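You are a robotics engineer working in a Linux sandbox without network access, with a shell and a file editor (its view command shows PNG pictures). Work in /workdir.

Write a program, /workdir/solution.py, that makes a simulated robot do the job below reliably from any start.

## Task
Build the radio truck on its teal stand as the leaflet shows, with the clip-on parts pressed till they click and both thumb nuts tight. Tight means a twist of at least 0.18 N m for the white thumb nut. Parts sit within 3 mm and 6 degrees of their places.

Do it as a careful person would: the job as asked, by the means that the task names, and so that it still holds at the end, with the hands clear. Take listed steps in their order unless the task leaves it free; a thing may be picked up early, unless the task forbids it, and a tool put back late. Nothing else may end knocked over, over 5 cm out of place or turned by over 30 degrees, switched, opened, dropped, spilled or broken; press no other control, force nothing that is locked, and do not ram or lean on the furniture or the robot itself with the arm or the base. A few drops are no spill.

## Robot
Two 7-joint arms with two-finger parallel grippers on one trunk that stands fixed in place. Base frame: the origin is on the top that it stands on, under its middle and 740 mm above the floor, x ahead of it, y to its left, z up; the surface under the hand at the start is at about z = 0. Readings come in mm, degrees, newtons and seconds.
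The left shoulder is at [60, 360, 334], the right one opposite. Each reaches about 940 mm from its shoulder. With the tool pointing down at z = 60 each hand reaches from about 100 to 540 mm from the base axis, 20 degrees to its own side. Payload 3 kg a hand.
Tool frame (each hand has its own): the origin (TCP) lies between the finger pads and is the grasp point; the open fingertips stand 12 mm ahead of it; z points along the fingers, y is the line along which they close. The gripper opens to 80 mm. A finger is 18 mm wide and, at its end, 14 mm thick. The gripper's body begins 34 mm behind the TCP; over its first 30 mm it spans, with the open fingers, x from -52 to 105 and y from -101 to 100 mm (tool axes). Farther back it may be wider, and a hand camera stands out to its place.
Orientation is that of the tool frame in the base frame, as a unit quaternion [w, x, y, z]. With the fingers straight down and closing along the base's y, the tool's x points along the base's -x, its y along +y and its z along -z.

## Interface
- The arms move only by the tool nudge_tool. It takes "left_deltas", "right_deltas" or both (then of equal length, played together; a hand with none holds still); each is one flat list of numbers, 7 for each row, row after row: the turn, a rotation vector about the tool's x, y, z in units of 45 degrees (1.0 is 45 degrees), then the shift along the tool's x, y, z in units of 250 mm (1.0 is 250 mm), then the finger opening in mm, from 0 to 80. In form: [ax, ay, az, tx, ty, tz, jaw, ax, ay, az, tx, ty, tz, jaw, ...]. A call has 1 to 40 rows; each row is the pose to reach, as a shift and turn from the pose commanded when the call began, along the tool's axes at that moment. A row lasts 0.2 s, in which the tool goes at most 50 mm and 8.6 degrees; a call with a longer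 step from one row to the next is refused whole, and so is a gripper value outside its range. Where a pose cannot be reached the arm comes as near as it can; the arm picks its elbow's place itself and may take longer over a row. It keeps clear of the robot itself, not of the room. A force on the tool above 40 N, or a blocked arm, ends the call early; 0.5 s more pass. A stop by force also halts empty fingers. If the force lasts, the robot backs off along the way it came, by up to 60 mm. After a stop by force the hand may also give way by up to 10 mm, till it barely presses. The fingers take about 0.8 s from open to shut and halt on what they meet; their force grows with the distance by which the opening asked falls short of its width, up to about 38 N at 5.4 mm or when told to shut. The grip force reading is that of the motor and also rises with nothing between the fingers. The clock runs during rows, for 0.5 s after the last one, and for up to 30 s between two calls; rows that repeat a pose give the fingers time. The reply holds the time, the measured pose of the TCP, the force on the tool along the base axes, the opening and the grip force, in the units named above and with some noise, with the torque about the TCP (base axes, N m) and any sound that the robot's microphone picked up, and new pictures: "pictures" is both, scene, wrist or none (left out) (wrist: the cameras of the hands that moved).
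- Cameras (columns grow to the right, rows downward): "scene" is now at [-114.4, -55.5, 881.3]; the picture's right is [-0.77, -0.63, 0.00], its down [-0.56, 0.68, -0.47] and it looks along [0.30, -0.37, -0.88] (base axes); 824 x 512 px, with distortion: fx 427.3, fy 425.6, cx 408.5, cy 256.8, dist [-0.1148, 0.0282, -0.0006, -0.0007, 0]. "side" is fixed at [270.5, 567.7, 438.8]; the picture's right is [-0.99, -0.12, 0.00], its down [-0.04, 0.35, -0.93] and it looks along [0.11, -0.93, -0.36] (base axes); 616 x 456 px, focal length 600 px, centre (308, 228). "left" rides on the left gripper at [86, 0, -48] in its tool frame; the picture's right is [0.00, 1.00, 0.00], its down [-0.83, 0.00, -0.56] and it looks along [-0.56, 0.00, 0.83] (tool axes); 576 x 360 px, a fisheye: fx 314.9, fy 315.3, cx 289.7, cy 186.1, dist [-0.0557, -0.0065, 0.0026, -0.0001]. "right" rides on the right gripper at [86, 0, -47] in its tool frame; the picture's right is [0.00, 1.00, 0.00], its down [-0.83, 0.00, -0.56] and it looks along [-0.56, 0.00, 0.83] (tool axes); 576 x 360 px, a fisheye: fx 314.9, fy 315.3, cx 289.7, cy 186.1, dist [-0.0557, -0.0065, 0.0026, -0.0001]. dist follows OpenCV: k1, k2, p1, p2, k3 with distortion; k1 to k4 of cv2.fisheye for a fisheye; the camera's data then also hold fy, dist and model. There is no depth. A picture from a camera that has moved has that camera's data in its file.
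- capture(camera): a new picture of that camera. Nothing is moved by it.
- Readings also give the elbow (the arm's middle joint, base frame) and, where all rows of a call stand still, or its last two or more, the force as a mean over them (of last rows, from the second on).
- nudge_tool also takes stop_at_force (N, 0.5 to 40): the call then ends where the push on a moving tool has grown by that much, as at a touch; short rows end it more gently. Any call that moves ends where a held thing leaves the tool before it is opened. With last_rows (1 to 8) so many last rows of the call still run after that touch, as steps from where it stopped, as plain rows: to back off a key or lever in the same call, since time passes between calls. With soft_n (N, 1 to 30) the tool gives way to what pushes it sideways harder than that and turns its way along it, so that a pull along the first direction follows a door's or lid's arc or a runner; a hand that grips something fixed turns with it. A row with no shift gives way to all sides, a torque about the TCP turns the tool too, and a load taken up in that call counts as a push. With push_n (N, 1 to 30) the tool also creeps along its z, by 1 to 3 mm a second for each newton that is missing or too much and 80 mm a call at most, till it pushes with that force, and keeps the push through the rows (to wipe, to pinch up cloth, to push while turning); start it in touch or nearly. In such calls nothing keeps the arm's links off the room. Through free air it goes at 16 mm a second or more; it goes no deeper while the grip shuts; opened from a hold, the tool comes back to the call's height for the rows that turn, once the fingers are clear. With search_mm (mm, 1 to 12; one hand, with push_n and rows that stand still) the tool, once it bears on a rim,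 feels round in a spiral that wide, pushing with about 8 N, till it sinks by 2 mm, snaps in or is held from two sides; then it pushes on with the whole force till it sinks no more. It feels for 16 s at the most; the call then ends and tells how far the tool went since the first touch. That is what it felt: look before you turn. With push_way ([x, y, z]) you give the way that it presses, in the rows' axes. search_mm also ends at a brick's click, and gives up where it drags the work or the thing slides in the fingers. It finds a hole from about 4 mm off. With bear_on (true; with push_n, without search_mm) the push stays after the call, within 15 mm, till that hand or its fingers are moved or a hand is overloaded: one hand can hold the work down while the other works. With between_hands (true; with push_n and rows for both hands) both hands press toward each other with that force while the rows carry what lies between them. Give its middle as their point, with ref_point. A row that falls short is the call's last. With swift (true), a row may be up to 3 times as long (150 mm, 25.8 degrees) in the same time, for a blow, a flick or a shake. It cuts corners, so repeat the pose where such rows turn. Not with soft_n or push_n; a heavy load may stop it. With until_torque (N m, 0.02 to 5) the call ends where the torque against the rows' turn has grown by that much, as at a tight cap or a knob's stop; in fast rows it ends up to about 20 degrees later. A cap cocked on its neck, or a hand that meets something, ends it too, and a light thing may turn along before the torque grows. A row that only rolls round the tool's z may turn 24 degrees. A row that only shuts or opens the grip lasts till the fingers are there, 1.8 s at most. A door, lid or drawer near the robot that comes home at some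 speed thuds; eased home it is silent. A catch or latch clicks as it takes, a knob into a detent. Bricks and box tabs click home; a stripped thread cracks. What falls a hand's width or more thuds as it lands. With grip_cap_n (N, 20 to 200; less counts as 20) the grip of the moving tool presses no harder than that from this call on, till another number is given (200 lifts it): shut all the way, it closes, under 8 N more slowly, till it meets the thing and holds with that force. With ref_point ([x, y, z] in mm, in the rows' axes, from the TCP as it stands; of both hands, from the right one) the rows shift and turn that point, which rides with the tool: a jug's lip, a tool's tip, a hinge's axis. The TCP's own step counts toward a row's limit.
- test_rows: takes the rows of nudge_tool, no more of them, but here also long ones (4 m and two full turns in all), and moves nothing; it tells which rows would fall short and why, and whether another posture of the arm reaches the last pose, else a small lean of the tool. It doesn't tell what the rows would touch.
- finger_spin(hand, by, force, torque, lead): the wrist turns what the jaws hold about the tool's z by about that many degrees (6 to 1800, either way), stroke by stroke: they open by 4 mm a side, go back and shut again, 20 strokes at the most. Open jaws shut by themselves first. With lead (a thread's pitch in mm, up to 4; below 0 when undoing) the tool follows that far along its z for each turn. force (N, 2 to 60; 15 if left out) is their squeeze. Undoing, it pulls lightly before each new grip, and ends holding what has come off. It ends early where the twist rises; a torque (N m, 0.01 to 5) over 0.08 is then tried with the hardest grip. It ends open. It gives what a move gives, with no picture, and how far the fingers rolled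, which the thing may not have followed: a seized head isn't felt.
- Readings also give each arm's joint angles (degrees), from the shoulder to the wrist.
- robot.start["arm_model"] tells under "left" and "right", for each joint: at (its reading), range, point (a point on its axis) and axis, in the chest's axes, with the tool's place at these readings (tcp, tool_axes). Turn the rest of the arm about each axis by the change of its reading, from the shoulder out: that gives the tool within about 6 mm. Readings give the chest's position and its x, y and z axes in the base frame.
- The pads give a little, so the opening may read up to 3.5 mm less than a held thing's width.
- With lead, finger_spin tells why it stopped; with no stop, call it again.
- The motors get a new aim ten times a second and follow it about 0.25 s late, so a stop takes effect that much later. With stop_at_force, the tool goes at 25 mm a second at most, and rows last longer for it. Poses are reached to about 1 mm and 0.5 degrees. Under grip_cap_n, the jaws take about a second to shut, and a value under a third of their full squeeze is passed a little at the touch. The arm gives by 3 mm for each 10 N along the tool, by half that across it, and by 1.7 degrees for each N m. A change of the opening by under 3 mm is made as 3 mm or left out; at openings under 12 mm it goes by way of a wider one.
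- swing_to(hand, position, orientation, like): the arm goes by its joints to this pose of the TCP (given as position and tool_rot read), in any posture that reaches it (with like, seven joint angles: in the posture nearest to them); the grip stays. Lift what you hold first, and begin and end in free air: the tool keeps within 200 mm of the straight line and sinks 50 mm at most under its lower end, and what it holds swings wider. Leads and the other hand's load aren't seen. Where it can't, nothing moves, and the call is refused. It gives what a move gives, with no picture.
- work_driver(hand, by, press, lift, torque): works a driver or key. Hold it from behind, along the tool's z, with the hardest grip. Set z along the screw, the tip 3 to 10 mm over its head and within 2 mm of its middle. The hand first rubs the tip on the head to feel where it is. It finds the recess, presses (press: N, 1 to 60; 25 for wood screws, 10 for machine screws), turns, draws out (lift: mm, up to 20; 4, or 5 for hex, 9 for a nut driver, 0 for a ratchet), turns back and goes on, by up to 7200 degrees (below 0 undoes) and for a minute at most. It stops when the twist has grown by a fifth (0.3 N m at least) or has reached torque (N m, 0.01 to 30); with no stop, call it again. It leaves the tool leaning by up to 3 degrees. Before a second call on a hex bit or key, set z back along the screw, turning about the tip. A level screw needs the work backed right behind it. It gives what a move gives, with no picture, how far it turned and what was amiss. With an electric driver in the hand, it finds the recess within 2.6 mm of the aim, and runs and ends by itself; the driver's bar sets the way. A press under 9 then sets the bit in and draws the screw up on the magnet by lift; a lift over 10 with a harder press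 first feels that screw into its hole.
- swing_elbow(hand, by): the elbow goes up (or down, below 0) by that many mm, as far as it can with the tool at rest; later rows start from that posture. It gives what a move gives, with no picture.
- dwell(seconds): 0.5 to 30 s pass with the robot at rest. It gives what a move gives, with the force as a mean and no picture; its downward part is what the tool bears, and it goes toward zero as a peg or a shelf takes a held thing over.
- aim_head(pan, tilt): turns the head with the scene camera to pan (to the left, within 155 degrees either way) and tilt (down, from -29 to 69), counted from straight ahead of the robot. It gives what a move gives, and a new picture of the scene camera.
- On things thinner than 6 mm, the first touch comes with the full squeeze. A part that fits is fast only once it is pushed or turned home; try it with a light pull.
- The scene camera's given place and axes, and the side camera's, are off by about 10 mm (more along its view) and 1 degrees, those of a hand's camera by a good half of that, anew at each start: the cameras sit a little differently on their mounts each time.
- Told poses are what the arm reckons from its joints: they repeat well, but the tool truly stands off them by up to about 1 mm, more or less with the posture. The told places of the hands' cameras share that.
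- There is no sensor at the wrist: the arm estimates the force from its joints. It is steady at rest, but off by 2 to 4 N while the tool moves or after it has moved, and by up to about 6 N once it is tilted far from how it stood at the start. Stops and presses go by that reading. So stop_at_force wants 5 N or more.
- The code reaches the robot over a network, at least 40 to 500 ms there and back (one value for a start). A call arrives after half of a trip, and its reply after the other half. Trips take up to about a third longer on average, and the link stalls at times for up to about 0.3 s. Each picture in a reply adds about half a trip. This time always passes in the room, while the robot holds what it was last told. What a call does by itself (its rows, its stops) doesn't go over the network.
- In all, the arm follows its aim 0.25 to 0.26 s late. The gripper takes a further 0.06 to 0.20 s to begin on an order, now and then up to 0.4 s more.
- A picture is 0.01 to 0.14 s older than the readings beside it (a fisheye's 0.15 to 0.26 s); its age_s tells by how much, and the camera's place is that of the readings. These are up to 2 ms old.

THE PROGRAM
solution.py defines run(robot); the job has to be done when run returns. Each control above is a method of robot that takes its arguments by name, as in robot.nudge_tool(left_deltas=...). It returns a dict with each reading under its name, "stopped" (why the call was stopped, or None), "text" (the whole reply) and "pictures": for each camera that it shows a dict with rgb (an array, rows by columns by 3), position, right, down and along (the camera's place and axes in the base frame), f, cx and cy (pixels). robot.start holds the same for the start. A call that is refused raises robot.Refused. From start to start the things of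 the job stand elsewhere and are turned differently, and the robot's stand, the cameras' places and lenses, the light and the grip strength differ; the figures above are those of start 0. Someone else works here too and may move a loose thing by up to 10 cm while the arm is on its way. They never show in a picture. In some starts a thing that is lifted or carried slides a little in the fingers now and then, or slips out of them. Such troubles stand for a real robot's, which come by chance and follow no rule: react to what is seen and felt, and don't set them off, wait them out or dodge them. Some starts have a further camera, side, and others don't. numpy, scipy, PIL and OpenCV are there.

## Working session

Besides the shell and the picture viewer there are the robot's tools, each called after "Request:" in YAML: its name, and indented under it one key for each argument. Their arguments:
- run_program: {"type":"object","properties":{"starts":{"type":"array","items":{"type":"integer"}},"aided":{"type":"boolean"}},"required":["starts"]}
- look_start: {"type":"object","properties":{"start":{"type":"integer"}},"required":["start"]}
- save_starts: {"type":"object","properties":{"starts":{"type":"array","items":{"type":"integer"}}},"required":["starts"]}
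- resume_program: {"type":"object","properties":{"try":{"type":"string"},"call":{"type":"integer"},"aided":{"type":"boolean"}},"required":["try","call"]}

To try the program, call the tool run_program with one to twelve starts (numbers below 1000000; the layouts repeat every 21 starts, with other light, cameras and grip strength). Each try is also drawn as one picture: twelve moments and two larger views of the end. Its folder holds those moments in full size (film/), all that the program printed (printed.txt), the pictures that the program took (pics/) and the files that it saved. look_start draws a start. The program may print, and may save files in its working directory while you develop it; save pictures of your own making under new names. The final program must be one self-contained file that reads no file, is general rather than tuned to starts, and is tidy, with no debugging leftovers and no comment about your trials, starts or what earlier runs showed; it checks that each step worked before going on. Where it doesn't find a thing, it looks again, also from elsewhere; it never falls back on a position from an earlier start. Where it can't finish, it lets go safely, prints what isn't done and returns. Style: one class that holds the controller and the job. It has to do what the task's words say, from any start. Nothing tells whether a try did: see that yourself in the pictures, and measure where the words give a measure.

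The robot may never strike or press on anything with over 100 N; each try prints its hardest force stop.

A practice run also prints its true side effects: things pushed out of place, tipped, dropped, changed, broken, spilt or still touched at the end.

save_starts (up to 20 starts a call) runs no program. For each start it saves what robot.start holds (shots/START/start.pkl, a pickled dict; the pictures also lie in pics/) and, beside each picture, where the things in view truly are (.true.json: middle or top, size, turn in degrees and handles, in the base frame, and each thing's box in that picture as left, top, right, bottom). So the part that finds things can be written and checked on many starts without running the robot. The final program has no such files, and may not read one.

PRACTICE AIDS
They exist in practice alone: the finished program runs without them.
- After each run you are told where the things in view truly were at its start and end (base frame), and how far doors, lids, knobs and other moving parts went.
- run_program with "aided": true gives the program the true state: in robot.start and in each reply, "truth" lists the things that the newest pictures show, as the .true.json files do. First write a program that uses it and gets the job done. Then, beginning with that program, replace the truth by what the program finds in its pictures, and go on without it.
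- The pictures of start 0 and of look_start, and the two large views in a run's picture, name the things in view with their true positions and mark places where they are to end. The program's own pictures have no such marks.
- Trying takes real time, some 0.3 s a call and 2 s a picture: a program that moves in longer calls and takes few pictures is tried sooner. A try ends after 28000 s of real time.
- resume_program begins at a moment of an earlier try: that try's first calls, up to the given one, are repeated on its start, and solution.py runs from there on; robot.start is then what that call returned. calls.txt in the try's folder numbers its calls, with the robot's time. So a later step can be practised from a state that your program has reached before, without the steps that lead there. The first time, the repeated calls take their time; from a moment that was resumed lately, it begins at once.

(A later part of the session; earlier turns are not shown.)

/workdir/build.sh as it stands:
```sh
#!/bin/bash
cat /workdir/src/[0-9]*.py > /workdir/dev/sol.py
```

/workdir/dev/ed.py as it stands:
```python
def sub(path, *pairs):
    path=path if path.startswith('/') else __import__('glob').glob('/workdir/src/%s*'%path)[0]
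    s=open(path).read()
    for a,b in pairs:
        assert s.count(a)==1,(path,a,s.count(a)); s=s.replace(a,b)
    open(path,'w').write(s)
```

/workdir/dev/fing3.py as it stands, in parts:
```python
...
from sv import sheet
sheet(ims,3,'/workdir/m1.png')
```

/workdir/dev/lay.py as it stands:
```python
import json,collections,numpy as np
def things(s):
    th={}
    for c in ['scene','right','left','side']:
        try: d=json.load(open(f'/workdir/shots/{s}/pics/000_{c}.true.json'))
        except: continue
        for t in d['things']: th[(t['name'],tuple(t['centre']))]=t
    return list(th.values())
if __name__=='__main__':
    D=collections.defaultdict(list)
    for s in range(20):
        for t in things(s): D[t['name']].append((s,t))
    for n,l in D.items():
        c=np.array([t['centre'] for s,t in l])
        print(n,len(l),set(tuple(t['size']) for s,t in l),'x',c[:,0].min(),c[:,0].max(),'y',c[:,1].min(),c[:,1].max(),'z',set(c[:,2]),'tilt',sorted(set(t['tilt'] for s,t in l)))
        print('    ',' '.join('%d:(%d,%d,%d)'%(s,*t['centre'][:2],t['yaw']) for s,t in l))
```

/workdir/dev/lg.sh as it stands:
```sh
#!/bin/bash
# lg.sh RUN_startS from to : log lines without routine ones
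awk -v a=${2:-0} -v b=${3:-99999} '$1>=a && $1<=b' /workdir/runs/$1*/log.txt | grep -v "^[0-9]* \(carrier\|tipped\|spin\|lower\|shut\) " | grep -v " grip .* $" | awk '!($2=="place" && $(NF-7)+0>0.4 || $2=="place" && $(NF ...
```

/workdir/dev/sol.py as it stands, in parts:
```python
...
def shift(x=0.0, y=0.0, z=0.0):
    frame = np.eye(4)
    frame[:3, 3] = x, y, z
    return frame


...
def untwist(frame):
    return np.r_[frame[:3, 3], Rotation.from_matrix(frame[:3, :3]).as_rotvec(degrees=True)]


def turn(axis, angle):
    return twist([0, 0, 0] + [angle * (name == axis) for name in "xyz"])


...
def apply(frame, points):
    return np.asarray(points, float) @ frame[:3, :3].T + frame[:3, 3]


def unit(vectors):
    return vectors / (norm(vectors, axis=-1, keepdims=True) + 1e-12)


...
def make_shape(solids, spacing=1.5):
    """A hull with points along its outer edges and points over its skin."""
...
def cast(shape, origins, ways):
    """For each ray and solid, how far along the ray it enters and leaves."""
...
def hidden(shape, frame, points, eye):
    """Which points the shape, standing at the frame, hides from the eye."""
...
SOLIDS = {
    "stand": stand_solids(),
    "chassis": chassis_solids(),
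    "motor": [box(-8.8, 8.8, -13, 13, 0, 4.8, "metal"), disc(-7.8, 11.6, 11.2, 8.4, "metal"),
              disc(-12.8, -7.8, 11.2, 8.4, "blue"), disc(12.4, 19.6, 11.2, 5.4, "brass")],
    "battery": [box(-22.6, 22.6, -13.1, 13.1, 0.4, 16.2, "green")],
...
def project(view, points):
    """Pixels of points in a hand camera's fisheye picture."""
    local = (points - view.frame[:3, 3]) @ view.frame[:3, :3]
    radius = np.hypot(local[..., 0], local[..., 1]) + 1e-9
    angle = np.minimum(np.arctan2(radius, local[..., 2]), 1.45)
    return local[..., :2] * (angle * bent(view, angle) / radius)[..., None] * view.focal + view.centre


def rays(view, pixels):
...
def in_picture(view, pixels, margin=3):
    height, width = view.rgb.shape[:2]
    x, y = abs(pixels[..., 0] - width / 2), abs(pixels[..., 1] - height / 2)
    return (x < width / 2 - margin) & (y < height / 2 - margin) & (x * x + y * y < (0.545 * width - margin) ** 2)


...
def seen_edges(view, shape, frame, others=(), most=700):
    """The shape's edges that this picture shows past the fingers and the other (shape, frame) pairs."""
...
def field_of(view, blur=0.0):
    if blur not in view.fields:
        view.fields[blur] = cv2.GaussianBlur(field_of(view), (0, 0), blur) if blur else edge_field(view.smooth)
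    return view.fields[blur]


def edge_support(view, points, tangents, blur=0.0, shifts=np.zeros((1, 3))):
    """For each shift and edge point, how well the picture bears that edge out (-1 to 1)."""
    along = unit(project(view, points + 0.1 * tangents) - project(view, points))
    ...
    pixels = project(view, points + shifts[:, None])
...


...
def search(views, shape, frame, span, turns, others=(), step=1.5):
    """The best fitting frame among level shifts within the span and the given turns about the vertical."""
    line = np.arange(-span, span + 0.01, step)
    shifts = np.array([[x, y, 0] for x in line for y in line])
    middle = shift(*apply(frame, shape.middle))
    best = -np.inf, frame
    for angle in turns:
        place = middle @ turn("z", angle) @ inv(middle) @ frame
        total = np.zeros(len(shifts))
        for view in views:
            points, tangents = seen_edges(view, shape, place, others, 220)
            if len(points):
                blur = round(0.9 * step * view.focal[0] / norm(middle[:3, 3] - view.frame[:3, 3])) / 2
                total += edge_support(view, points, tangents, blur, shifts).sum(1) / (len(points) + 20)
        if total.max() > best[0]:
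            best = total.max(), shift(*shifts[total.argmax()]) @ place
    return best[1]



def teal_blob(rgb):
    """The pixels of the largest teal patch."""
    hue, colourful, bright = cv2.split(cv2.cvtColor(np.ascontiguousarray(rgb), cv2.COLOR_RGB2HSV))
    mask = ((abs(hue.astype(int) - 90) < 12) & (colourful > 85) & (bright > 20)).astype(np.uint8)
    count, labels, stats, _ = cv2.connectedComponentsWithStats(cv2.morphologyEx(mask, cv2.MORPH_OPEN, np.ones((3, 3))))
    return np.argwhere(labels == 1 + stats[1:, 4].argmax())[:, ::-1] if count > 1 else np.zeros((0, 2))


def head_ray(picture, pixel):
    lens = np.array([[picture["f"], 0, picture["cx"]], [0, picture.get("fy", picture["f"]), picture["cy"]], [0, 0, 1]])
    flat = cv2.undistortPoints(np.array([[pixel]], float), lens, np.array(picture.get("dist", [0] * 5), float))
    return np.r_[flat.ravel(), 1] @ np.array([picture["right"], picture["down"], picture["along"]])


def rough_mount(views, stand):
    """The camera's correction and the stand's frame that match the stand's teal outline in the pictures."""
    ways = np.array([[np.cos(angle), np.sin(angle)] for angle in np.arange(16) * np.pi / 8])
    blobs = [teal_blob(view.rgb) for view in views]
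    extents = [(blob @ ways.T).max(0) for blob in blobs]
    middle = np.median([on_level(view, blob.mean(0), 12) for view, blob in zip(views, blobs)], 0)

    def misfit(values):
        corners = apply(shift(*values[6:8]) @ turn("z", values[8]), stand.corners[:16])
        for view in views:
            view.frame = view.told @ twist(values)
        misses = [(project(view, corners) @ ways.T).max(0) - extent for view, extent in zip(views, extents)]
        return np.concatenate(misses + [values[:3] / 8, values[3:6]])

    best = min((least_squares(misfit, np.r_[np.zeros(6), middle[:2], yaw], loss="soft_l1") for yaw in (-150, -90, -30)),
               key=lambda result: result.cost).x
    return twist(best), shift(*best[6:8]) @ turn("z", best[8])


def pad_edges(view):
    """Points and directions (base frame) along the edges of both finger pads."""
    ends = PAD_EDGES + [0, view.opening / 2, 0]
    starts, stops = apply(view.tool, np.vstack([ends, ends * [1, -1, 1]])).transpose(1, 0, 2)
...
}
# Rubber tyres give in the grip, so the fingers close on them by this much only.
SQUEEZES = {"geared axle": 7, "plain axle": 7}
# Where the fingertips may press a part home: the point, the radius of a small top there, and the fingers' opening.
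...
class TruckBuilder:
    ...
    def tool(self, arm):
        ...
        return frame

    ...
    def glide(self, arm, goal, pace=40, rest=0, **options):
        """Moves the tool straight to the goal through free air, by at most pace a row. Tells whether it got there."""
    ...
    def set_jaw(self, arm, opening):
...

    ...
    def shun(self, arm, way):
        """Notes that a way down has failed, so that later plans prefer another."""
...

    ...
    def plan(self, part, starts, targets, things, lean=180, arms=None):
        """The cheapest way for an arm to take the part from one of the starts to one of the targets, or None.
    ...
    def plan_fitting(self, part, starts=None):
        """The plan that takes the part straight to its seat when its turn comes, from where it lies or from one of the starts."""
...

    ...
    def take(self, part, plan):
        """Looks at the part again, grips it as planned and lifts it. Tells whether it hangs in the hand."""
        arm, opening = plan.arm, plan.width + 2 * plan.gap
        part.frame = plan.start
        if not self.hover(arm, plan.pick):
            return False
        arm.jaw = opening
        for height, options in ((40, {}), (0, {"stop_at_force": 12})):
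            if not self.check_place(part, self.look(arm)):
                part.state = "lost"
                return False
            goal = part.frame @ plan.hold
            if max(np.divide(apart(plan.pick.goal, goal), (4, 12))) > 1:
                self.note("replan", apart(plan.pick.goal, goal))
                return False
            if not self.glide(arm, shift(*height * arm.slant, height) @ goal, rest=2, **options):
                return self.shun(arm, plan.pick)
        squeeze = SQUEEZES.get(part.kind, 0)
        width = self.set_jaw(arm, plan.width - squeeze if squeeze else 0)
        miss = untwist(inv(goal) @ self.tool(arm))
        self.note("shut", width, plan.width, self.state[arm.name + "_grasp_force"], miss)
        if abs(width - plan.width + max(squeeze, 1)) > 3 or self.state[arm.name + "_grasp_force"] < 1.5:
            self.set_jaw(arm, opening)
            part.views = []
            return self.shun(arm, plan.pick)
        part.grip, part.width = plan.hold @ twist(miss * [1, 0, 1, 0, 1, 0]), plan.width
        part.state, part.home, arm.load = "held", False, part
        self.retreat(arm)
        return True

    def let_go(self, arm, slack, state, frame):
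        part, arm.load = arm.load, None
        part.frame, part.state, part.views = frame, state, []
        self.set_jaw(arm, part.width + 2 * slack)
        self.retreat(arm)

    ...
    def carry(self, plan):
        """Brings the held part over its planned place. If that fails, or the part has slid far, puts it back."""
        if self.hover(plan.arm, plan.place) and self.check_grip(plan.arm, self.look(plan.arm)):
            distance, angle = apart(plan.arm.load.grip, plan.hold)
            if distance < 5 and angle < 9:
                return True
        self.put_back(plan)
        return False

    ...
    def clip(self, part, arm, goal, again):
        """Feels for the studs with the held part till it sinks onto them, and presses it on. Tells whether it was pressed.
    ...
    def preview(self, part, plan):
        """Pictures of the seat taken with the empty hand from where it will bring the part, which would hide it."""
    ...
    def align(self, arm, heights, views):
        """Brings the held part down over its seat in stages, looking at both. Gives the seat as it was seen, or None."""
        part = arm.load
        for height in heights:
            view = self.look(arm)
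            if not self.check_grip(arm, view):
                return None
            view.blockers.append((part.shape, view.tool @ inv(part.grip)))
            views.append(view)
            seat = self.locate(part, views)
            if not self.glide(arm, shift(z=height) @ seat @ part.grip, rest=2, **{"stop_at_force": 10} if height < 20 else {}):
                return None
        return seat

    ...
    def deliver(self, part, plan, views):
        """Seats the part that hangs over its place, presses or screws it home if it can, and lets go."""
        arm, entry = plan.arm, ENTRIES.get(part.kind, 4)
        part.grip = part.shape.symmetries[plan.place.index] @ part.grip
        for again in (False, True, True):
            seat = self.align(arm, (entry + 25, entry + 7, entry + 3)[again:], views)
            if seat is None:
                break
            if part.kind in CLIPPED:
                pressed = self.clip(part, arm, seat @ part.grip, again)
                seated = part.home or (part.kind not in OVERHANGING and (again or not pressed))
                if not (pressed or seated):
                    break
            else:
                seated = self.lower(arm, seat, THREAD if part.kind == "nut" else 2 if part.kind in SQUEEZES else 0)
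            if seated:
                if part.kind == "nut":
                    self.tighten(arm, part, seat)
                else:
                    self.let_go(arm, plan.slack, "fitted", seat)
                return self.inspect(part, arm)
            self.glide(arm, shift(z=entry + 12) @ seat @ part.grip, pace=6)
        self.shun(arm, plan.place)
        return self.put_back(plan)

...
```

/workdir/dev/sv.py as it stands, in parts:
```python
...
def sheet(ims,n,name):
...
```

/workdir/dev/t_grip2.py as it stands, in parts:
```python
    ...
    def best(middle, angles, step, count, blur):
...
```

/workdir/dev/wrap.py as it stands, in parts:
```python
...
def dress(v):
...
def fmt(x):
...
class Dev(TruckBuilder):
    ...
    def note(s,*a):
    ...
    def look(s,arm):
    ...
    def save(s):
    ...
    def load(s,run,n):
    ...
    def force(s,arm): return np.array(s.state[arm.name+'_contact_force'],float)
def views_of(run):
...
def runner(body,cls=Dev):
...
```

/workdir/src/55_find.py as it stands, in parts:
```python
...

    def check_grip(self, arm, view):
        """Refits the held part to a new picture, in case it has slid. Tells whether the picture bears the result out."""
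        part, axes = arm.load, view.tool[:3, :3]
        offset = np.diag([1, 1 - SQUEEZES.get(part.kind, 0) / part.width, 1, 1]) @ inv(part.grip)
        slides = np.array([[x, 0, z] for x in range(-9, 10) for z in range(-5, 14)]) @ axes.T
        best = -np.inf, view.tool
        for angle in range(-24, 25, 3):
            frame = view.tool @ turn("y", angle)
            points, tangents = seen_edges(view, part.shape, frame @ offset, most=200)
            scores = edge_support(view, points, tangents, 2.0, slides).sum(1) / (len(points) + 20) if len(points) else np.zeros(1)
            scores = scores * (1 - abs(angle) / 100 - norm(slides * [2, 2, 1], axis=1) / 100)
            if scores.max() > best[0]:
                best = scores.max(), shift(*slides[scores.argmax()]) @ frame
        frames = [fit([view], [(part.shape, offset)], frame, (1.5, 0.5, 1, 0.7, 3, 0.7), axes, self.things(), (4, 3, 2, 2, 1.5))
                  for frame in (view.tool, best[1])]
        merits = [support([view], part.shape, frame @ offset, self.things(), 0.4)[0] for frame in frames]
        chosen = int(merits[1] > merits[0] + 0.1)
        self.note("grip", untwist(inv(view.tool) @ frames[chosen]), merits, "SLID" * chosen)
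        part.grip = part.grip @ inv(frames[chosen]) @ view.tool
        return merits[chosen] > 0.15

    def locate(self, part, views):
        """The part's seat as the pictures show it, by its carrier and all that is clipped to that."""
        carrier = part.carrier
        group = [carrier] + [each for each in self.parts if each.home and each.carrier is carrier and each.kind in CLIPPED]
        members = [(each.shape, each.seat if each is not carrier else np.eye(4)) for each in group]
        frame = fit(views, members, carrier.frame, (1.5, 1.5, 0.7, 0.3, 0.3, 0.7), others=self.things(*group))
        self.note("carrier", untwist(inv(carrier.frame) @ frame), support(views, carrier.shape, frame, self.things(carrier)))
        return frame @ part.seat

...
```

Request:
resume_program:
  try: "052_start2"
  call: 226
  aided: true

```text
start 2: the program ran to its end; ended at 563 s after 76 calls; force stops 0; side effects: none; picture: runs/054_start2/film.png
truly, at the start (base frame, mm): truck chassis middle [126.0, -189.0, 33.0], turned 5.0 degrees; truck battery middle [526.0, -225.0, 9.0], turned 148.0 degrees; plain axle middle [311.0, 117.0, 28.0], turned -99.0 degrees; geared axle middle [242.0, 260.0, 27.0], turned 122.0 degrees; truck body middle [424.0, -343.0, 18.0], turned 0.0 degrees; spare wheel middle [465.0, 85.0, 9.0], turned 72.0 degrees; truck motor middle [427.0, -35.0, 10.0], turned 27.0 degrees; radio receiver middle [398.0, -188.0, 8.0], turned -156.0 degrees; truck bumper middle [458.0, -137.0, 7.0], turned 147.0 degrees; bull bar middle [457.0, -266.0, 13.0], turned -177.0 degrees; white thumb nut middle [461.0, 17.0, 7.0], turned -81.0 degrees; white thumb nut middle [193.0, -30.0, 7.0], turned 180.0 degrees; truck seat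 middle [332.0, -238.0, 17.0], turned 17.0 degrees; roll bar middle [449.0, 278.0, 6.0], turned -80.0 degrees; truck aerial middle [363.0, 211.0, 46.0], turned -54.0 degrees; exhaust stack middle [276.0, -9.0, 7.0], turned 168.0 degrees
truly, at the end (base frame, mm): truck chassis middle [325.0, 1.0, 67.0], turned -90.0 degrees; truck battery middle [325.0, 10.0, 51.0], turned -90.0 degrees; plain axle middle [176.0, 112.0, 27.0], turned 180.0 degrees; geared axle middle [272.0, 281.0, 27.0], turned 149.0 degrees; truck body middle [424.0, -343.0, 18.0], turned 0.0 degrees; spare wheel middle [465.0, 85.0, 9.0], turned 72.0 degrees; truck motor middle [328.0, 58.0, 52.0], turned -92.0 degrees; radio receiver middle [325.0, -36.0, 50.0], turned 90.0 degrees; truck bumper middle [458.0, -137.0, 7.0], turned 147.0 degrees; bull bar middle [457.0, -266.0, 13.0], turned -177.0 degrees; white thumb nut middle [461.0, 17.0, 7.0], turned -81.0 degrees; white thumb nut middle [193.0, -30.0, 7.0], turned 180.0 degrees; truck seat middle [332.0, -238.0, 17.0], turned 17.0 degrees; roll bar middle [449.0, 278.0, 6.0], turned -80.0 degrees; truck aerial middle [363.0, 211.0, 46.0], turned -54.0 degrees; exhaust stack middle [276.0, -9.0, 7.0], turned 168.0 degrees
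joint 2, 7 at its end (1 is at the shoulder); short by 6.0 mm and 7.0 degrees)]
[([272.0, 281.0, 27.0], 149.0, 0)] | 
275   short right [242.7 260.8 65.7] [-39.4 -23.2 -4.9] 75.06 [10 99 87 98 -90 81 -209] [(row 1: joint 2, 7 at its end (1 is at the shoulder); short by 5.0 mm and 7.0 degrees)]
277   short right [241.8 260.7 65.7] [-40.3 -23.3 35.1] 75.06 [10 99 87 98 -90 81 -209] [(row 1: joint 2, 7 at its end (1 is at the shoulder); short by 6.0 mm and 7.0 degrees)]
shut 41 40.7 0.1  | wait 40.7 0.1  | 280   short right [240.7 259.9 66.7] [-41.4 -24.1 -43.9] 74.99 [10 98 87 99 -90 81 -208] [(row 1: joint 2, 7 at its end (1 is at the shoulder); short by 6.0 mm and 7.0 degrees)]
281   short right [240.7 259.9 66.6] [-71.4 -24.1 -4.0] 74.41 [10 98 87 99 -90 82 -209] [(row 1: joint 2, 7 at its end (1 is at the shoulder); short by 8.0 mm and 7.0 degrees)]
[([272.0, 281.0, 27.0], 149.0, 0)] | 283   short right [239.9 260.1 66.5] [-42.2 -23.9 15.9] 74.41 [10 98 87 99 -90 81 -209] [(row 1: joint 2, 7 at its end (1 is at the shoulder); short by 6.0 mm and 7.0 degrees)]
284   short right [239.4 258.9 66.5] [-42.7 -25.1 35.9] 74.49 [10 98 87 99 -90 81 -208] [(row 1: joint 2, 7 at its end (1 is at the shoulder); short by 7.0 mm and 7.0 degrees)]
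[([272.0, 281.0, 27.0], 149.0, 0)] | 
291   short right [238.6 259.2 66.2] [-43.5 -24.8 -4.4] 73.98 [10 98 87 99 -90 81 -209] [(row 1: joint 2, 7 at its end (1 is at the shoulder); short by 6.0 mm and 7.0 degrees)]
293   short right [238.1 258.9 66.8] [-44.0 -25.1 36.2] 73.98 [10 99 87 99 -91 82 -209] [(row 1: joint 2, 7 at its end (1 is at the shoulder); short by 7.0 mm and 7.0 degrees)]
shut 38 37.7 0.0  | wait 37.7 0.1  | 296   short right [237.9 258.9 66.8] [-44.2 -25.1 -43.8] 73.98 [10 99 87 100 -91 82 -209] [(row 1: joint 2, 7 at its end (1 is at the shoulder); short by 7.0 mm and 7.0 degrees)]
297   short right [237.0 258.1 66.7] [-75.1 -25.9 -3.9] 73.36 [10 98 87 100 -91 82 -209] [(row 1: joint 2, 7 at its end (1 is at the shoulder); short by 8.0 mm and 7.0 degrees)]
[([272.0, 281.0, 27.0], 149.0, 0)] | 299   short right [236.9 258.1 66.7] [-45.2 -25.9 16.1] 73.43 [10 98 87 100 -92 82 -209] [(row 1: joint 2, 7 at its end (1 is at the shoulder); short by 6.0 mm and 7.0 degrees)]
300   short right [235.7 258.1 66.7] [-46.4 -25.9 36.1] 73.44 [10 98 87 100 -92 82 -209] [(row 1: joint 2, 7 at its end (1 is at the shoulder); short by 7.0 mm and 7.0 degrees)]
[([272.0, 281.0, 27.0], 149.0, 0)] | 
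calls 302 41 s cpu 7 MB 351
```

```bash
cd /workdir && head -c 1100 runs/054_start2/printed.txt
```

```text
shut 0 38.5 24.2  | wait 37.0 27.3  | [([275.0, 260.0, 67.0], 122.0, 2)] | [([245.0, 261.0, 27.0], 121.0, 0)] | 
249   stopped nudge row 13 (right hand): touch
shut 38 38.1 0.5  | wait 38.1 0.2  | 252   short right [247.0 263.3 64.8] [-35.1 -20.7 -45.8] 76.69 [10 99 87 97 -88 81 -209] [(row 3: joint 2, 7 at its end (1 is at the shoulder); short by 3.0 mm and 3.0 degrees)]
253   short right [247.0 263.3 64.8] [-65.1 -20.7 -5.8] 76.70 [10 99 87 97 -88 81 -209] [(row 1: joint 2, 7 at its end (1 is at the shoulder); short by 7.0 mm and 7.0 degrees)]
[([279.0, 279.0, 27.0], 137.0, 0)] | 255   short right [246.0 263.5 64.8] [-36.1 -20.5 14.2] 76.15 [10 98 87 97 -88 81 -209] [(row 1: joint 2, 7 at its end (1 is at the shoulder); short by 5.0 mm and 7.0 degrees)]
256   short right [246.2 262.4 64.8] [-35.9 -21.6 34.2] 76.15 [10 98 87 97 -88 81 -209] [(row 1: joint 2, 7 at its end (1 is at the shoulder); short by 5.0 mm and 7.0 degrees)]
[([279.0, 279.0, 27.0], 137.0, 0)] | 
263   short right [245.2 262.4 64.8] [-36.9 -21.6 -5.8] 76.15 [10 98 87 97 -88 81 -209] [(row 1: joint 2, 7 at its end 
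```

```bash
cd /workdir && grep -h " place " runs/052_start*/log.txt | awk '{gsub(/[\[\]]/,""); n=NF; if (($(n-1)>30||$(n-1)<-30)||($(n-2)>30||$(n-2)<-30)) print}' | cut -c1-110 | awk '{k=$3; c[k]++; if(c[k]<3)print}' | head -24;  awk '$1>=1676 && $1<=1745' runs/052_start0/log.txt | cut -c1-150
```

```text
983 place bumper 0.61 -7.4 2.9 0.1 -1.0 0.1 -179.8 2
987 place bumper 0.72 -7.4 2.8 0.2 1.0 -0.1 179.8 3
1677 place body 0.86 [0.4 0.4 -0.8 1.2 -0.5 -0.0] 7
1679 shut 55.10 55.40 37.60 [0.2 -0.3 0.1 -0.1 0.0 0.1]
1685 grip [-2.1 0.3 -1.2 -0.0 0.2 0.5] [0.29 0.57] SLID
1690 == body left 0.38 [10 0 14 0 0 0] 8.00 4.00 [0 0]
1704 place body 1.05 [-2.3 -0.8 -0.6 0.0 0.3 0.8] 1
1706 place body 0.90 [0.7 0.2 -0.2 0.0 0.1 -0.1] 2
1708 shut 55.40 55.40 38.00 [-0.1 -0.0 0.4 0.2 0.0 0.1]
1713 grip [-0.0 0.3 -0.1 -0.2 -0.7 -0.2] [0.53 0.55] 
1714 grip [0.0 0.1 -0.0 0.1 -0.0 -0.0] [0.54 0.54] 
1714 carrier [-0.3 -0.1 -0.5 -0.1 0.0 -0.2] [0.09 655]
1716 grip [-0.1 -0.1 -0.0 0.1 0.2 -0.0] [0.57 0.57] 
1716 carrier [-0.3 -0.1 -0.5 -0.1 0.0 -0.2] [0.09 655]
1718 grip [0.1 0.1 -0.1 -0.1 -0.1 0.1] [0.54 0.54] 
1718 carrier [-0.3 -0.1 -0.5 -0.1 0.0 -0.2] [0.09 655]
1720 lower 36 0.44 [0.0 -0.3 2.0]
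1721 tipped [21 4 2 1 1 1 2 4]
1722   stopped nudge row 5 (left hand): touch
1722 lower 0 32.44 [1.8 -0.5 -0.1]
1724   stopped nudge row 4 (left hand): touch
1724 lower 0 28.04 [2.4 -0.3 0.2]
1726   stopped nudge row 4 (left hand): touch
1726 lower 0 23.74 [0.4 -1.0 0.2]
1728 grip [0.9 0.2 0.1 -0.1 -11.7 -0.1] [0.12 0.57] SLID
1728 carrier [-0.3 -0.1 -0.5 -0.1 0.0 -0.2] [0.09 655]
1730 grip [0.1 -0.1 -0.3 0.0 -0.4 -0.4] [0.63 0.63] 
1730 carrier [-0.3 -0.1 -0.5 -0.1 0.0 -0.2] [0.09 655]
1732 lower 36 0.75 [1.7 -1.0 -1.1]
1733 tipped [6 10 3 3 3 6 9 9]
1734   stopped nudge row 6 (left hand): touch
1734 lower 0 26.45 [0.2 -0.8 -1.2]
1736   stopped nudge row 4 (left hand): touch
1736 lower 0 23.85 [0.6 -0.3 -0.4]
1738   stopped nudge row 3 (left hand): touch
1738 lower 0 22.85 [0.5 -0.2 -0.1]
1740 grip [-0.2 -0.0 -0.1 0.0 6.0 0.2] [0.15 0.64] SLID
1740 carrier [-0.3 -0.1 -0.5 -0.1 0.0 -0.2] [0.09 655]
1742 grip [0.3 -0.0 -0.3 -0.2 0.0 0.0] [0.53 0.56] 
1742 carrier [-0.3 -0.1 -0.5 -0.1 0.0 -0.2] [0.09 655]
1744 lower 36 -0.21 [1.3 -2.4 0.7]
1745 tipped [1 2 5 3 1 7 2 9]
```

```bash
cd /workdir/dev && export OMP_NUM_THREADS=1 && grep " carrier " ../runs/052_start0/log.txt | awk '{print $1,$(NF-1)}' | tr '\n' ' ' | cut -c1-900; python3 - <<'E'
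from wrap import *
last=None
for v in views_of('052_start0'):
    t=[t for t in v.truth if t['name']=='truck chassis']
    if t and v.n>440:
        x=(t[0]['centre'],t[0]['yaw'],t[0]['tilt'])
        if last is None or norm(np.subtract(x[0],last[0]))>1.9 or abs(x[1]-last[1])>1.5: print(v.n,x,end='; '); last=x
    if v.n>1790: break
E
cat > full_view.py <<'E'
import sys
from wrap import *
from sv import sheet
SH={}; ims=[]; run=sys.argv[1]; vs=views_of(run); z=float(__import__('os').environ.get('Z',1))
for n in map(int,sys.argv[2].split(',')):
    v=dress(min(vs,key=lambda v:abs(v.n-n))); im=np.clip(255*(v.rgb[...,::-1]/np.percentile(v.rgb,99))**0.75,0,255).astype(np.uint8); im=cv2.resize(im,None,fx=z,fy=z)
    th=[(SH.get(k) or SH.setdefault(k,make_shape(SOLIDS[k])),T,st,k) for k,T,st in v.things]
    for s,T,st,k in th if len(sys.argv)<4 else []:
        if norm(T[:3,3]-v.tool[:3,3])>330: continue
        pts=seen_edges(v,s,T,[(a,b) for a,b,_,_ in th if b is not T and norm(b[:3,3]-T[:3,3])<150],400)[0]
        for p in project(v,pts)*z: cv2.circle(im,(int(round(p[0])),int(round(p[1]))),0,(0,255,0) if st=='held' else (255,0,255),-1)
    cv2.putText(im,str(v.n)+v.hand[0],(3,14),0,0.5,(0,255,255),1); ims.append(im)
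sheet(ims,min(int(__import__('os').environ.get('C',2)),len(ims)),'/workdir/m1.png')
E
python3 full_view.py 052_start0 1696,1700,1718,1728
```

```text
452 [0.66 454 [0.66 456 [0.66 464 [0.66 466 [0.66 474 [0.66 476 [0.66 554 [0.59 556 [0.59 558 [0.59 566 [0.59 568 [0.59 592 [0.22 594 [0.25 596 [0.26 625 [0.31 627 [0.28 629 [0.27 647 [0.18 649 [0.13 651 [0.09 657 [0.13 659 [0.15 719 [0.33 721 [0.35 723 [0.37 782 [0.40 784 [0.40 786 [0.37 1595 [0.11 1597 [0.08 1599 [0.07 1651 [0.25 1653 [0.29 1655 [0.30 1714 [0.09 1716 [0.09 1718 [0.09 1728 [0.09 1730 [0.09 1740 [0.09 1742 [0.09 1783 [0.01 1785 [0.01 1787 [0.01 1818 [0.01 1820 [0.01 1822 [0.02 1854 [0.01 1856 [0.02 1858 [0.03 1868 [-0.02 1877 [0.01 1886 [-0.02 1895 [-0.01 1904 [-0.01 1913 [0.01 1922 [-0.01 1931 [-0.01 1940 [-0.01 
451 ([325.0, -300.0, 151.0], -90.0, 0); 454 ([326.0, -300.0, 94.0], -90.0, 2); 456 ([325.0, -300.0, 76.0], -90.0, 2); 464 ([326.0, -299.0, 81.0], -90.0, 0); 466 ([326.0, -300.0, 76.0], -90.0, 2); 474 ([326.0, -299.0, 81.0], -90.0, 0); 476 ([327.0, -300.0, 76.0], -90.0, 1); 503 ([147.0, -653.0, 33.0], 62.0, 0); 553 ([324.0, -300.0, 157.0], -90.0, 0); 556 ([323.0, -300.0, 99.0], -89.0, 1); 558 ([323.0, -300.0, 81.0], -89.0, 1); 566 ([323.0, -301.0, 86.0], -90.0, 0); 568 ([323.0, -301.0, 81.0], -90.0, 0); 577 ([325.0, -300.0, 67.0], -90.0, 0); 1728 ([347.0, -297.0, 86.0], -75.0, 6); 1730 ([346.0, -291.0, 83.0], -75.0, 17); 1733 ([378.0, -274.0, 59.0], -46.0, 16); 1740 ([399.0, -242.0, 42.0], -28.0, 42); 1763 ([390.0, -253.0, 38.0], -34.0, 6); 1797 ([390.0, -250.0, 38.0], -32.0, 9); 
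```

View /workdir/m1.png

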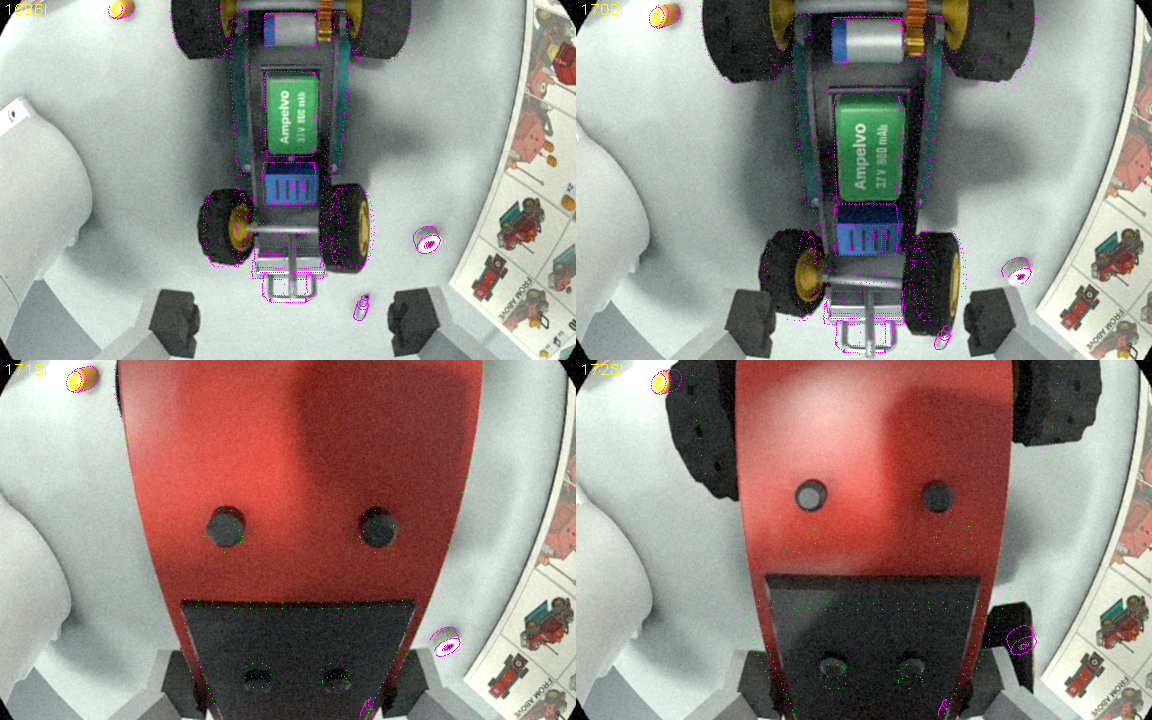

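```bash
cd /workdir
cat dev/ed.py | head -12; python3 - <<'E'
import sys; sys.path.insert(0,'/workdir/dev')
from ed import sub
sub('30_', ('''    return best[1]



def teal_blob''','''    return best[1]


def imprint(view, shape, frame):
    """The edges that the picture shows on a held shape, as points and directions in the tool's frame."""
    field, eye = field_of(view), view.frame[:3, 3]
    pixels = np.argwhere(norm(field, axis=2) > 0.7)[::2, ::-1]
    pixels = pixels[in_picture(view, pixels, 4)]
    enter, leave = cast(shape, apply(inv(frame), eye), rays(view, pixels) @ frame[:3, :3])
    depth = np.where(enter < leave + 4, enter, np.inf).min(1)
    pixels, depth = pixels[np.isfinite(depth)], depth[np.isfinite(depth), None]
    angles = np.arctan2(*field[pixels[:, 1], pixels[:, 0]].T[::-1]) / 2
    points, further = (eye + depth * rays(view, pixels + step * np.c_[-np.sin(angles), np.cos(angles)]) for step in (0, 1))
    keep = np.flatnonzero(~np.any([hidden(*blocker, points, eye) for blocker in view.blockers], 0))
    keep = keep[::len(keep) // 300 + 1]
    return apply(inv(view.tool), points[keep]), unit(further - points)[keep] @ view.tool[:3, :3]


def best_slide(view, marks, middle, angles, step, count, blur):
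    """Of the slides and turns between the pads round the middle one, the likeliest for these marks, and how well it fits."""
    slides = middle[:3, 3] + step * np.mgrid[-count:count + 1, :1, -count:count + 1].reshape(3, -1).T
    moves = slides @ view.tool[:3, :3].T
    doubts = norm(moves[:, :2], axis=1) / 30 + np.maximum(moves[:, 2] / 15, -moves[:, 2] / 100)
    found = []
    for angle in untwist(middle)[4] + angles:
        frame = view.tool @ turn("y", angle)
        scores = edge_support(view, apply(frame, marks[0]), marks[1] @ frame[:3, :3].T, blur, moves).mean(1)
        scores *= np.maximum(1 - doubts - abs(angle) / 90, 0)
        found.append((shift(*slides[scores.argmax()]) @ turn("y", angle), scores.max()))
    return max(found, key=lambda each: each[1])


def track(view, marks):
    """How a held thing with this imprint has slid in the tool's frame, and how well the picture bears that out."""
    still = best_slide(view, marks, np.eye(4), np.arange(-1, 1.1, 0.5), 0.25, 2, 0)[1]
    rough = best_slide(view, marks, np.eye(4), np.arange(-24, 25, 3), 1, 11, 1.5)[0]
    slide, score = best_slide(view, marks, rough, np.arange(-3, 3.1, 0.75), 0.3, 4, 0)
    return (slide, score) if score > max(0.2, still + 0.1) else (np.eye(4), still)


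def teal_blob'''))
s=open('/workdir/src/55_find.py').read()
a=s.index('    def check_grip'); b=s.index('    def locate')
s=s[:a]+'''    def check_grip(self, arm, view):
        """Follows the held part if a new picture shows that it has slid. Tells whether the picture shows it in the hand."""
        part = arm.load
        if len(part.marks[0]) < 20:
            return True
        slide, score = track(view, part.marks)
        self.note("grip", untwist(slide)[[0, 2, 4]], score, "SLID" * (not np.allclose(slide, np.eye(4))))
        part.grip, part.marks = part.grip @ inv(slide), (apply(slide, part.marks[0]), part.marks[1] @ slide[:3, :3].T)
        return score > 0.1

'''+s[b:]
open('/workdir/src/55_find.py','w').write(s)
sub('45_',('''# Rubber tyres give in the grip, so the fingers close on them by this much only.
SQUEEZES = {"geared axle": 7, "plain axle": 7}''','''# Parts that are held by a soft tyre, which gives by up to 20 mm in the grip.
AXLES = ("geared axle", "plain axle")'''))
sub('70_',('''        squeeze = SQUEEZES.get(part.kind, 0)
        width = self.set_jaw(arm, plan.width - squeeze if squeeze else 0)
''','''        width = self.set_jaw(arm, 0)
'''),('''        if abs(width - plan.width + max(squeeze, 1)) > 3 or self.state[arm.name + "_grasp_force"] < 1.5:
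''','''        if not -2 < plan.width - width < (24 if part.kind in AXLES else 4):
'''),('''        part.state, part.home, arm.load = "held", False, part
        self.retreat''','''        part.state, part.home, arm.load = "held", False, part
        part.marks = imprint(self.look(arm), part.shape, arm.aim @ inv(part.grip))
        self.retreat'''),('''        self.set_jaw(arm, part.width + 2 * slack)
''','''        for opening in np.r_[np.arange(self.state[arm.name + "_gripper_width"] + 6, part.width + 1, 4), part.width + 2 * slack]:
            self.set_jaw(arm, opening)
'''),('''            if distance < 5 and angle < 9:
                return True
''','''            if distance < 8 and angle < 12:
                return True
        self.shun(plan.arm, plan.pick)
'''))
sub('75_',('in SQUEEZES','in AXLES'),('''            if not self.check_grip(arm, view):
                return None
''','''            self.check_grip(arm, view)
'''))
E
./build.sh; cat > solution.py <<'E'
import sys,os; sys.path.insert(0,'/workdir/dev')
from wrap import *
def body(b):
    b.loud=True; b.quiet=('place','carrier'); b.load('052_start2',366)
    for a in b.arms: a.aim=b.tool(a)
    p=b.part('body'); pl=b.plan_fitting(p); a=pl.arm
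    views=b.preview(p,pl); assert b.take(p,pl) and b.carry(pl)
    seat=b.align(a,(67,49,45),views)
    b.extra=seat; b.save(); print('saved',b.n)
    def rep(tag,look=False):
        if look: b.look(a)
        print(tag,'dz %.1f'%(b.tool(a)[2,3]-a.aim[2,3]),fmt(b.force(a)),'M',fmt(100*np.array(b.state[a.name+'_moment'])@seat[:3,:3]),[(t['centre'],t['tilt']) for t in b.truth if t['name'] in('truck chassis','truck body')] if look else '')
    for off in ((0,0),(3.5,0)):
        b.glide(a,shift(z=45)@seat@shift(*off)@p.grip,pace=3,rest=2); print(off)
        for h in (43,41,39,37,35,33):
            b.glide(a,shift(z=h)@seat@shift(*off)@p.grip,pace=1,rest=2); rep(h,h<36)
        b.glide(a,shift(z=45)@seat@shift(*off)@p.grip,pace=3,rest=2)
    b.check_grip(a,b.look(a))
run=runner(body)
E
```

```text
def sub(path, *pairs):
    path=path if path.startswith('/') else __import__('glob').glob('/workdir/src/%s*'%path)[0]
    s=open(path).read()
    for a,b in pairs:
        assert s.count(a)==1,(path,a,s.count(a)); s=s.replace(a,b)
    open(path,'w').write(s)
```

Request:
resume_program:
  try: "052_start2"
  call: 366
  aided: true

```text
start 2: the program ran to its end; ended at 818 s after 52 calls; force stops 0; side effects: truck body is still touched; picture: runs/055_start2/film.png
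truly, at the start (base frame, mm): truck chassis middle [126.0, -189.0, 33.0], turned 5.0 degrees; truck battery middle [526.0, -225.0, 9.0], turned 148.0 degrees; plain axle middle [311.0, 117.0, 28.0], turned -99.0 degrees; geared axle middle [242.0, 260.0, 27.0], turned 122.0 degrees; truck body middle [424.0, -343.0, 18.0], turned 0.0 degrees; spare wheel middle [465.0, 85.0, 9.0], turned 72.0 degrees; truck motor middle [427.0, -35.0, 10.0], turned 27.0 degrees; radio receiver middle [398.0, -188.0, 8.0], turned -156.0 degrees; truck bumper middle [458.0, -137.0, 7.0], turned 147.0 degrees; bull bar middle [457.0, -266.0, 13.0], turned -177.0 degrees; white thumb nut middle [461.0, 17.0, 7.0], turned -81.0 degrees; white thumb nut middle [193.0, -30.0, 7.0], turned 180.0 degrees; truck seat middle [332.0, -238.0, 17.0], turned 17.0 degrees; roll bar middle [449.0, 278.0, 6.0], turned -80.0 degrees; truck aerial middle [363.0, 211.0, 46.0], turned -54.0 degrees; exhaust stack middle [276.0, -9.0, 7.0], turned 168.0 degrees
truly, at the end (base frame, mm): truck chassis middle [325.0, 0.0, 67.0], turned -90.0 degrees; truck battery middle [325.0, 10.0, 51.0], turned -90.0 degrees; plain axle middle [326.0, -72.0, 53.0], turned 90.0 degrees; geared axle middle [326.0, 73.0, 53.0], turned -90.0 degrees; truck body middle [325.0, -1.0, 117.0], turned -90.0 degrees; spare wheel middle [465.0, 85.0, 9.0], turned 72.0 degrees; truck motor middle [328.0, 58.0, 52.0], turned -92.0 degrees; radio receiver middle [325.0, -37.0, 50.0], turned 90.0 degrees; truck bumper middle [326.0, 115.0, 49.0], turned -90.0 degrees; bull bar middle [325.0, -109.0, 66.0], turned -90.0 degrees; white thumb nut middle [461.0, 17.0, 7.0], turned -81.0 degrees; white thumb nut middle [193.0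, -30.0, 7.0], turned 180.0 degrees; truck seat middle [332.0, -238.0, 17.0], turned 17.0 degrees; roll bar middle [449.0, 278.0, 6.0], turned -80.0 degrees; truck aerial middle [363.0, 211.0, 46.0], turned -54.0 degrees; exhaust stack middle [276.0, -9.0, 7.0], turned 168.0 degrees
385 shut 55.10 55.40 29.90 [-0.3 0.4 -0.0 -0.1 0.1 -0.1]
391 grip [0.0 0.0 0.0] 0.63 
392 grip [0.0 0.0 0.0] 0.63 
394 grip [0.0 0.0 0.0] 0.63 
396 grip [0.0 0.0 0.0] 0.69 
saved 397
(0, 0)
43 dz 0.3 [-0.2 -2.5 -0.6] M [8.1 14.0 11.9] 
41 dz 0.0 [-0.2 -2.9 -1.1] M [6.1 23.0 13.9] 
39 dz 0.3 [-0.1 -2.9 -0.5] M [3.1 19.0 11.0] 
37 dz -0.3 [0.2 -2.4 -0.4] M [-1.9 15.0 11.0] 
35 dz 0.1 [0.8 -2.7 -0.9] M [-5.9 16.0 11.0] [([325.0, 0.0, 67.0], 0), ([325.0, 2.0, 110.0], 1)]
33 dz 0.2 [1.0 -2.8 -1.6] M [-7.9 15.0 12.0] [([325.0, 0.0, 67.0], 0), ([325.0, 2.0, 109.0], 1)]
(3.5, 0)
43 dz -0.1 [-0.1 -3.0 -0.4] M [-8.9 19.0 2.0] 
41 dz 0.5 [0.1 -2.5 -1.4] M [-5.9 19.0 6.0] 
39 dz -0.1 [-0.2 -1.4 -1.2] M [-1.9 6.0 10.0] 
37 dz 0.6 [-0.5 -1.4 -0.6] M [0.1 2.0 12.0] 
35 dz 1.4 [-1.4 -2.7 2.3] M [12.2 35.0 18.9] [([325.0, 0.0, 67.0], 0), ([325.0, -1.0, 112.0], 0)]
415   short left [325.1 -12.9 109.9] [0.1 -0.0 3.3] 0.47 [51 10 4 146 -2 25 -34] []
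33 dz 0.0 [-2.4 -1.6 8.1] M [9.2 43.0 20.9] [([325.0, 0.0, 67.0], 0), ([325.0, -2.0, 112.0], 0)]
417   short left [325.0 -12.6 115.2] [-0.0 0.3 -3.4] 0.27 [50 9 4 146 -1 25 -35] []
418 grip [0.0 0.0 0.0] 0.67 
calls 418 45 s cpu 9 MB 353
```

```bash
cd /workdir && grep -h " inspect " runs/052_start*/log.txt | cut -c1-110; sed -n '/^def settle/,/^def /p' src/35_detect.py | head -12; cd dev; python3 - <<'E'
from wrap import *
for v in views_of('052_start0'):
    if 786<v.n<800 or 1690<v.n<1697: print(v.n,[(t['centre'],t['yaw'],t['tilt']) for t in v.truth if t['name']=='plain axle'])
E
```

```text
577 inspect chassis False [-0.3 0.2 -0.5 0.6 -0.0 -0.2] [0.53 341] 0.59
613 inspect motor True [-0.1 -0.5 0.1 -0.0 0.0 0.8] [0.58 146] 0.44
635 inspect battery False [-0.7 -0.1 0.0 0.1 -0.1 0.0] [0.58 110] 0.44
670 inspect receiver True [-0.0 0.2 -0.1 0.3 0.1 0.7] [0.62 180] 0.30
731 inspect geared axle False [-0.5 -0.7 -0.3 -0.2 0.0 0.2] [0.47 262] 0.47
794 inspect plain axle False [-0.8 0.4 -0.2 -0.1 -0.1 0.4] [0.49 260] 0.62
1616 inspect bumper True [-0.5 1.1 -1.6 -0.0 -1.2 -0.1] [0.54 209] 0.60
1672 inspect bull bar True [-0.4 0.2 -0.6 -0.4 0.1 -0.8] [0.65 329] 0.85
1797 inspect body False [0.1 0.0 0.2 -0.1 -0.4 -0.2] [0.03 332] 0.42
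1834 inspect spare wheel False [-0.1 -0.1 0.3 0.1 -0.2 0.0] [0.03 345] 0.24
1866 inspect nut False [-0.3 0.1 -0.2 -0.0 -0.1 0.0] [0.02 130] 0.01
1875 inspect nut False [-0.0 0.1 -0.2 -0.2 0.1 -0.0] [0.13 127] 0.01
1884 inspect nut False [-0.3 0.2 -0.2 -0.2 0.1 -0.0] [0.16 115] 0.01
1893 inspect nut False [-0.1 -0.0 -0.2 -0.1 0.0 0.0] [0.13 115] 0.01
1902 inspect nut False [0.1 0.3 0.2 -0.1 0.2 -0.0] [0.14 132] 0.01
1911 inspect nut False [0.0 0.0 0.0 -0.1 0.0 0.0] [0.09 132] 0.01
1920 inspect nut False [-0.3 0.3 0.0 -0.1 0.1 -0.0] [0.13 132] 0.01
1929 inspect nut False [0.0 0.1 -0.0 -0.1 0.2 0.0] [0.13 132] 0.01
1938 inspect nut False [0.3 0.2 0.1 -0.1 -0.0 0.0] [0.13 132] 0.01
1947 inspect nut False [-0.1 0.2 0.2 -0.2 -0.1 -0.0] [0.11 132] 0.01
255 inspect chassis False [-0.5 -0.1 0.1 0.2 0.1 0.4] [0.43 353] 0.62
316 inspect motor False [0.0 0.0 0.7 0.1 0.0 0.2] [0.26 125] 0.24
137 inspect chassis False [-0.1 -0.4 0.1 -0.0 -0.3 -0.2] [0.50 267] 0.68
158 inspect motor False [0.9 -0.0 1.0 0.7 -0.0 -0.1] [0.67 147] 0.62
199 inspect battery False [0.5 -0.3 0.8 -0.1 0.6 0.6] [0.60 114] 0.43
226 inspect receiver True [0.2 0.7 0.6 -0.2 0.3 0.1] [0.67 201] 0.18
253 inspect geared axle False [0.2 0.8 0.4 -0.2 -0.0 -0.0] [0.55 247] 0.60
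277 inspect plain axle False [0.6 0.8 0.1 -0.1 0.2 -0.1] [0.57 245] 0.64
312 inspect bumper True [0.5 -0.2 -0.0 -0.1 -0.6 0.2] [0.46 243] 0.65
366 inspect bull bar True [0.9 0.6 0.2 -0.3 -1.6 0.8] [0.59 275] 0.84
403 inspect body False [-0.3 -0.3 -0.4 -0.1 0.1 -0.2] [0.71 333] 0.53
438 inspect spare wheel False [0.1 -0.4 -0.4 -0.2 -0.0 0.1] [0.48 345] 0.47
476 inspect nut True [0.6 1.7 -0.9 -0.3 0.1 -0.0] [0.74 106] 0.72
519 inspect nut True [0.2 -0.2 0.2 0.2 0.1 0.1] [0.77 130] 0.52
241 inspect chassis False [0.2 -0.5 0.1 -0.1 0.0 0.0] [0.50 355] 0.73
def settle(views, shape, frame, others):
    """Fits a resting shape to the pictures; where it leans on one of the others, it may be raised and tilted."""
    middle = shift(*apply(frame, shape.middle))
    members = [(shape, inv(middle) @ frame)]
    flat = shift(z=-apply(frame, shape.corners)[:, 2].min()) @ frame
    leans = overlap(shape, shift(z=-2) @ flat, others) > 0 or abs(flat[2, 3] - frame[2, 3]) > 2
    spread = (3, 3, 3, 5, 5, 4) if leans else (3, 3, 0.5, 0.4, 0.4, 4)
    return fit(views, members, middle, spread, others=others) @ members[0][1]


def pin_down(views, shape, frame, others, span):
789 [([326.0, -370.0, 60.0], 89.0, 15)]
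794 [([325.0, -371.0, 53.0], 90.0, 12)]
796 [([325.0, -371.0, 53.0], 90.0, 12)]
798 [([325.0, -371.0, 53.0], 90.0, 12)]
1696 [([320.0, -367.0, 60.0], 86.0, 51)]
```

```bash
cd /workdir/dev; python3 - <<'E'
from wrap import *
last=None
for v in views_of('052_start0'):
    t=[(t['centre'],t['yaw'],t['tilt']) for t in v.truth if t['name']=='plain axle']
    if 794<v.n<1700 and t and (last is None or norm(np.subtract(t[0][0],last))>1.5): print(v.n,t); last=t[0][0]
E
W=150 ./lg.sh 052_start0 1590 1676; grep -n "^16[0-7][0-9]" ../runs/052_start0/calls.txt | cut -c1-60 | sed -n '1,3p'
```

```text
796 [([325.0, -371.0, 53.0], 90.0, 12)]
804 [([319.0, -368.0, 60.0], 91.0, 31)]
1600 steady 0.82
1606 pecks [0.43] at [0.0 0.0 0.0] [0.0 -0.3 0.0]
1607    heard: snap
1607 pushed [-0.2 0.3 -2.7] 15.90 [-0.3 -0.1 -0.2] 23.50
1616 inspect bumper True [-0.5 1.1 -1.6 -0.0 -1.2 -0.1] [0.54 209] 0.60
1616 -- bull bar 2063s
1616 shift bull bar right 0.51 2.30 [443.68 -612.48]
1633 == bull bar right 2.30 [16 0 11 0 56 0] 8.00 4.00 [33 56]
1635 replan [23.19 178.99]
1635 == bull bar right 2.85 [14 0 9 0 64 0] 8.00 4.00 [25 64]
1638 replan [29.21 179.43]
1638 == bull bar right 2.28 [16 0 11 0 56 0] 8.00 4.00 [33 56]
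1656 steady 0.00
1662 pecks [1.12] at [0.0 0.0 0.0] [-0.1 0.6 -0.1]
1663    heard: snap
1663 pushed [-0.2 0.4 -1.3] 15.20 [0.2 0.0 -0.0] 20.70
1672 inspect bull bar True [-0.4 0.2 -0.6 -0.4 0.1 -0.8] [0.65 329] 0.85
1672 -- body 2122s
1672 shift body right 1.51 0.38 [459.05 -82.45]
1600:1600 3335.4 s nudge_tool
1601:1601 3338.1 s swing_to
1602:1602 3340.7 s swing_to
```

```bash
cd /workdir/dev; sed -n '790,805p' ../runs/052_start0/calls.txt | cut -c1-50 | tr '\n' ';'; awk '$1>=786 && $1<=806' ../runs/052_start0/log.txt | cut -c1-150; python3 - <<'E'
from wrap import *
for v in views_of('052_start0'):
    if 785<v.n<806: print(v.n,v.hand,v.tool[:3,3],v.opening,[(t['centre'],t['tilt']) for t in v.truth if t['name'] in('plain axle','truck bumper')])
E
Z=0.75 C=3 python3 full_view.py 052_start0 796,798,804 n
```

```text
790 1622.3 s nudge_tool;791 1623.5 s nudge_tool;792 1624.7 s nudge_tool;793 1625.6 s nudge_tool;794 1626.6 s nudge_tool;795 1634.5 s swing_to;796 1635.7 s nudge_tool;797 1637.2 s nudge_tool;798 1638.2 s nudge_tool;799 1640.9 s nudge_tool;800 1642.1 s nudge_tool;801 1643.3 s nudge_tool;802 1644.4 s nudge_tool;803 1647.1 s swing_to;804 1648.8 s nudge_tool;805 1650.8 s swing_to;786 grip [0.4 -0.0 0.1 -0.0 0.5 0.0] [0.29 0.25] 
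786 carrier [-1.3 0.5 -0.6 -0.1 -0.4 -0.5] [0.37 722]
788 lower 6 0.45 [0.1 -4.3 1.8]
789 tipped [407 351 304 268 235 211 200 182]
790 lower 2 -0.05 [-1.0 -2.5 -0.9]
794 inspect plain axle False [-0.8 0.4 -0.2 -0.1 -0.1 0.4] [0.49 260] 0.62
794 -- bumper 1001s
794 shift bumper right 2.03 0.98 [427.83 -78.13]
796 place bumper 0.67 [0.6 0.3 0.0 0.0 -0.0 -1.1] 1
798 place bumper 0.65 [-0.0 0.0 0.1 0.0 -0.0 -0.0] 2
800 shut 24.00 24.30 38.30 [0.5 0.2 0.4 -0.0 -0.0 -0.2]
804 grip [-0.8 -0.0 0.1 0.0 -0.3 -0.0] [0.15 0.25] 
804 put backTraceback (most recent call last):
  File "<stdin>", line 3, in <module>
AttributeError: 'types.SimpleNamespace' object has no attribute 'opening'
```

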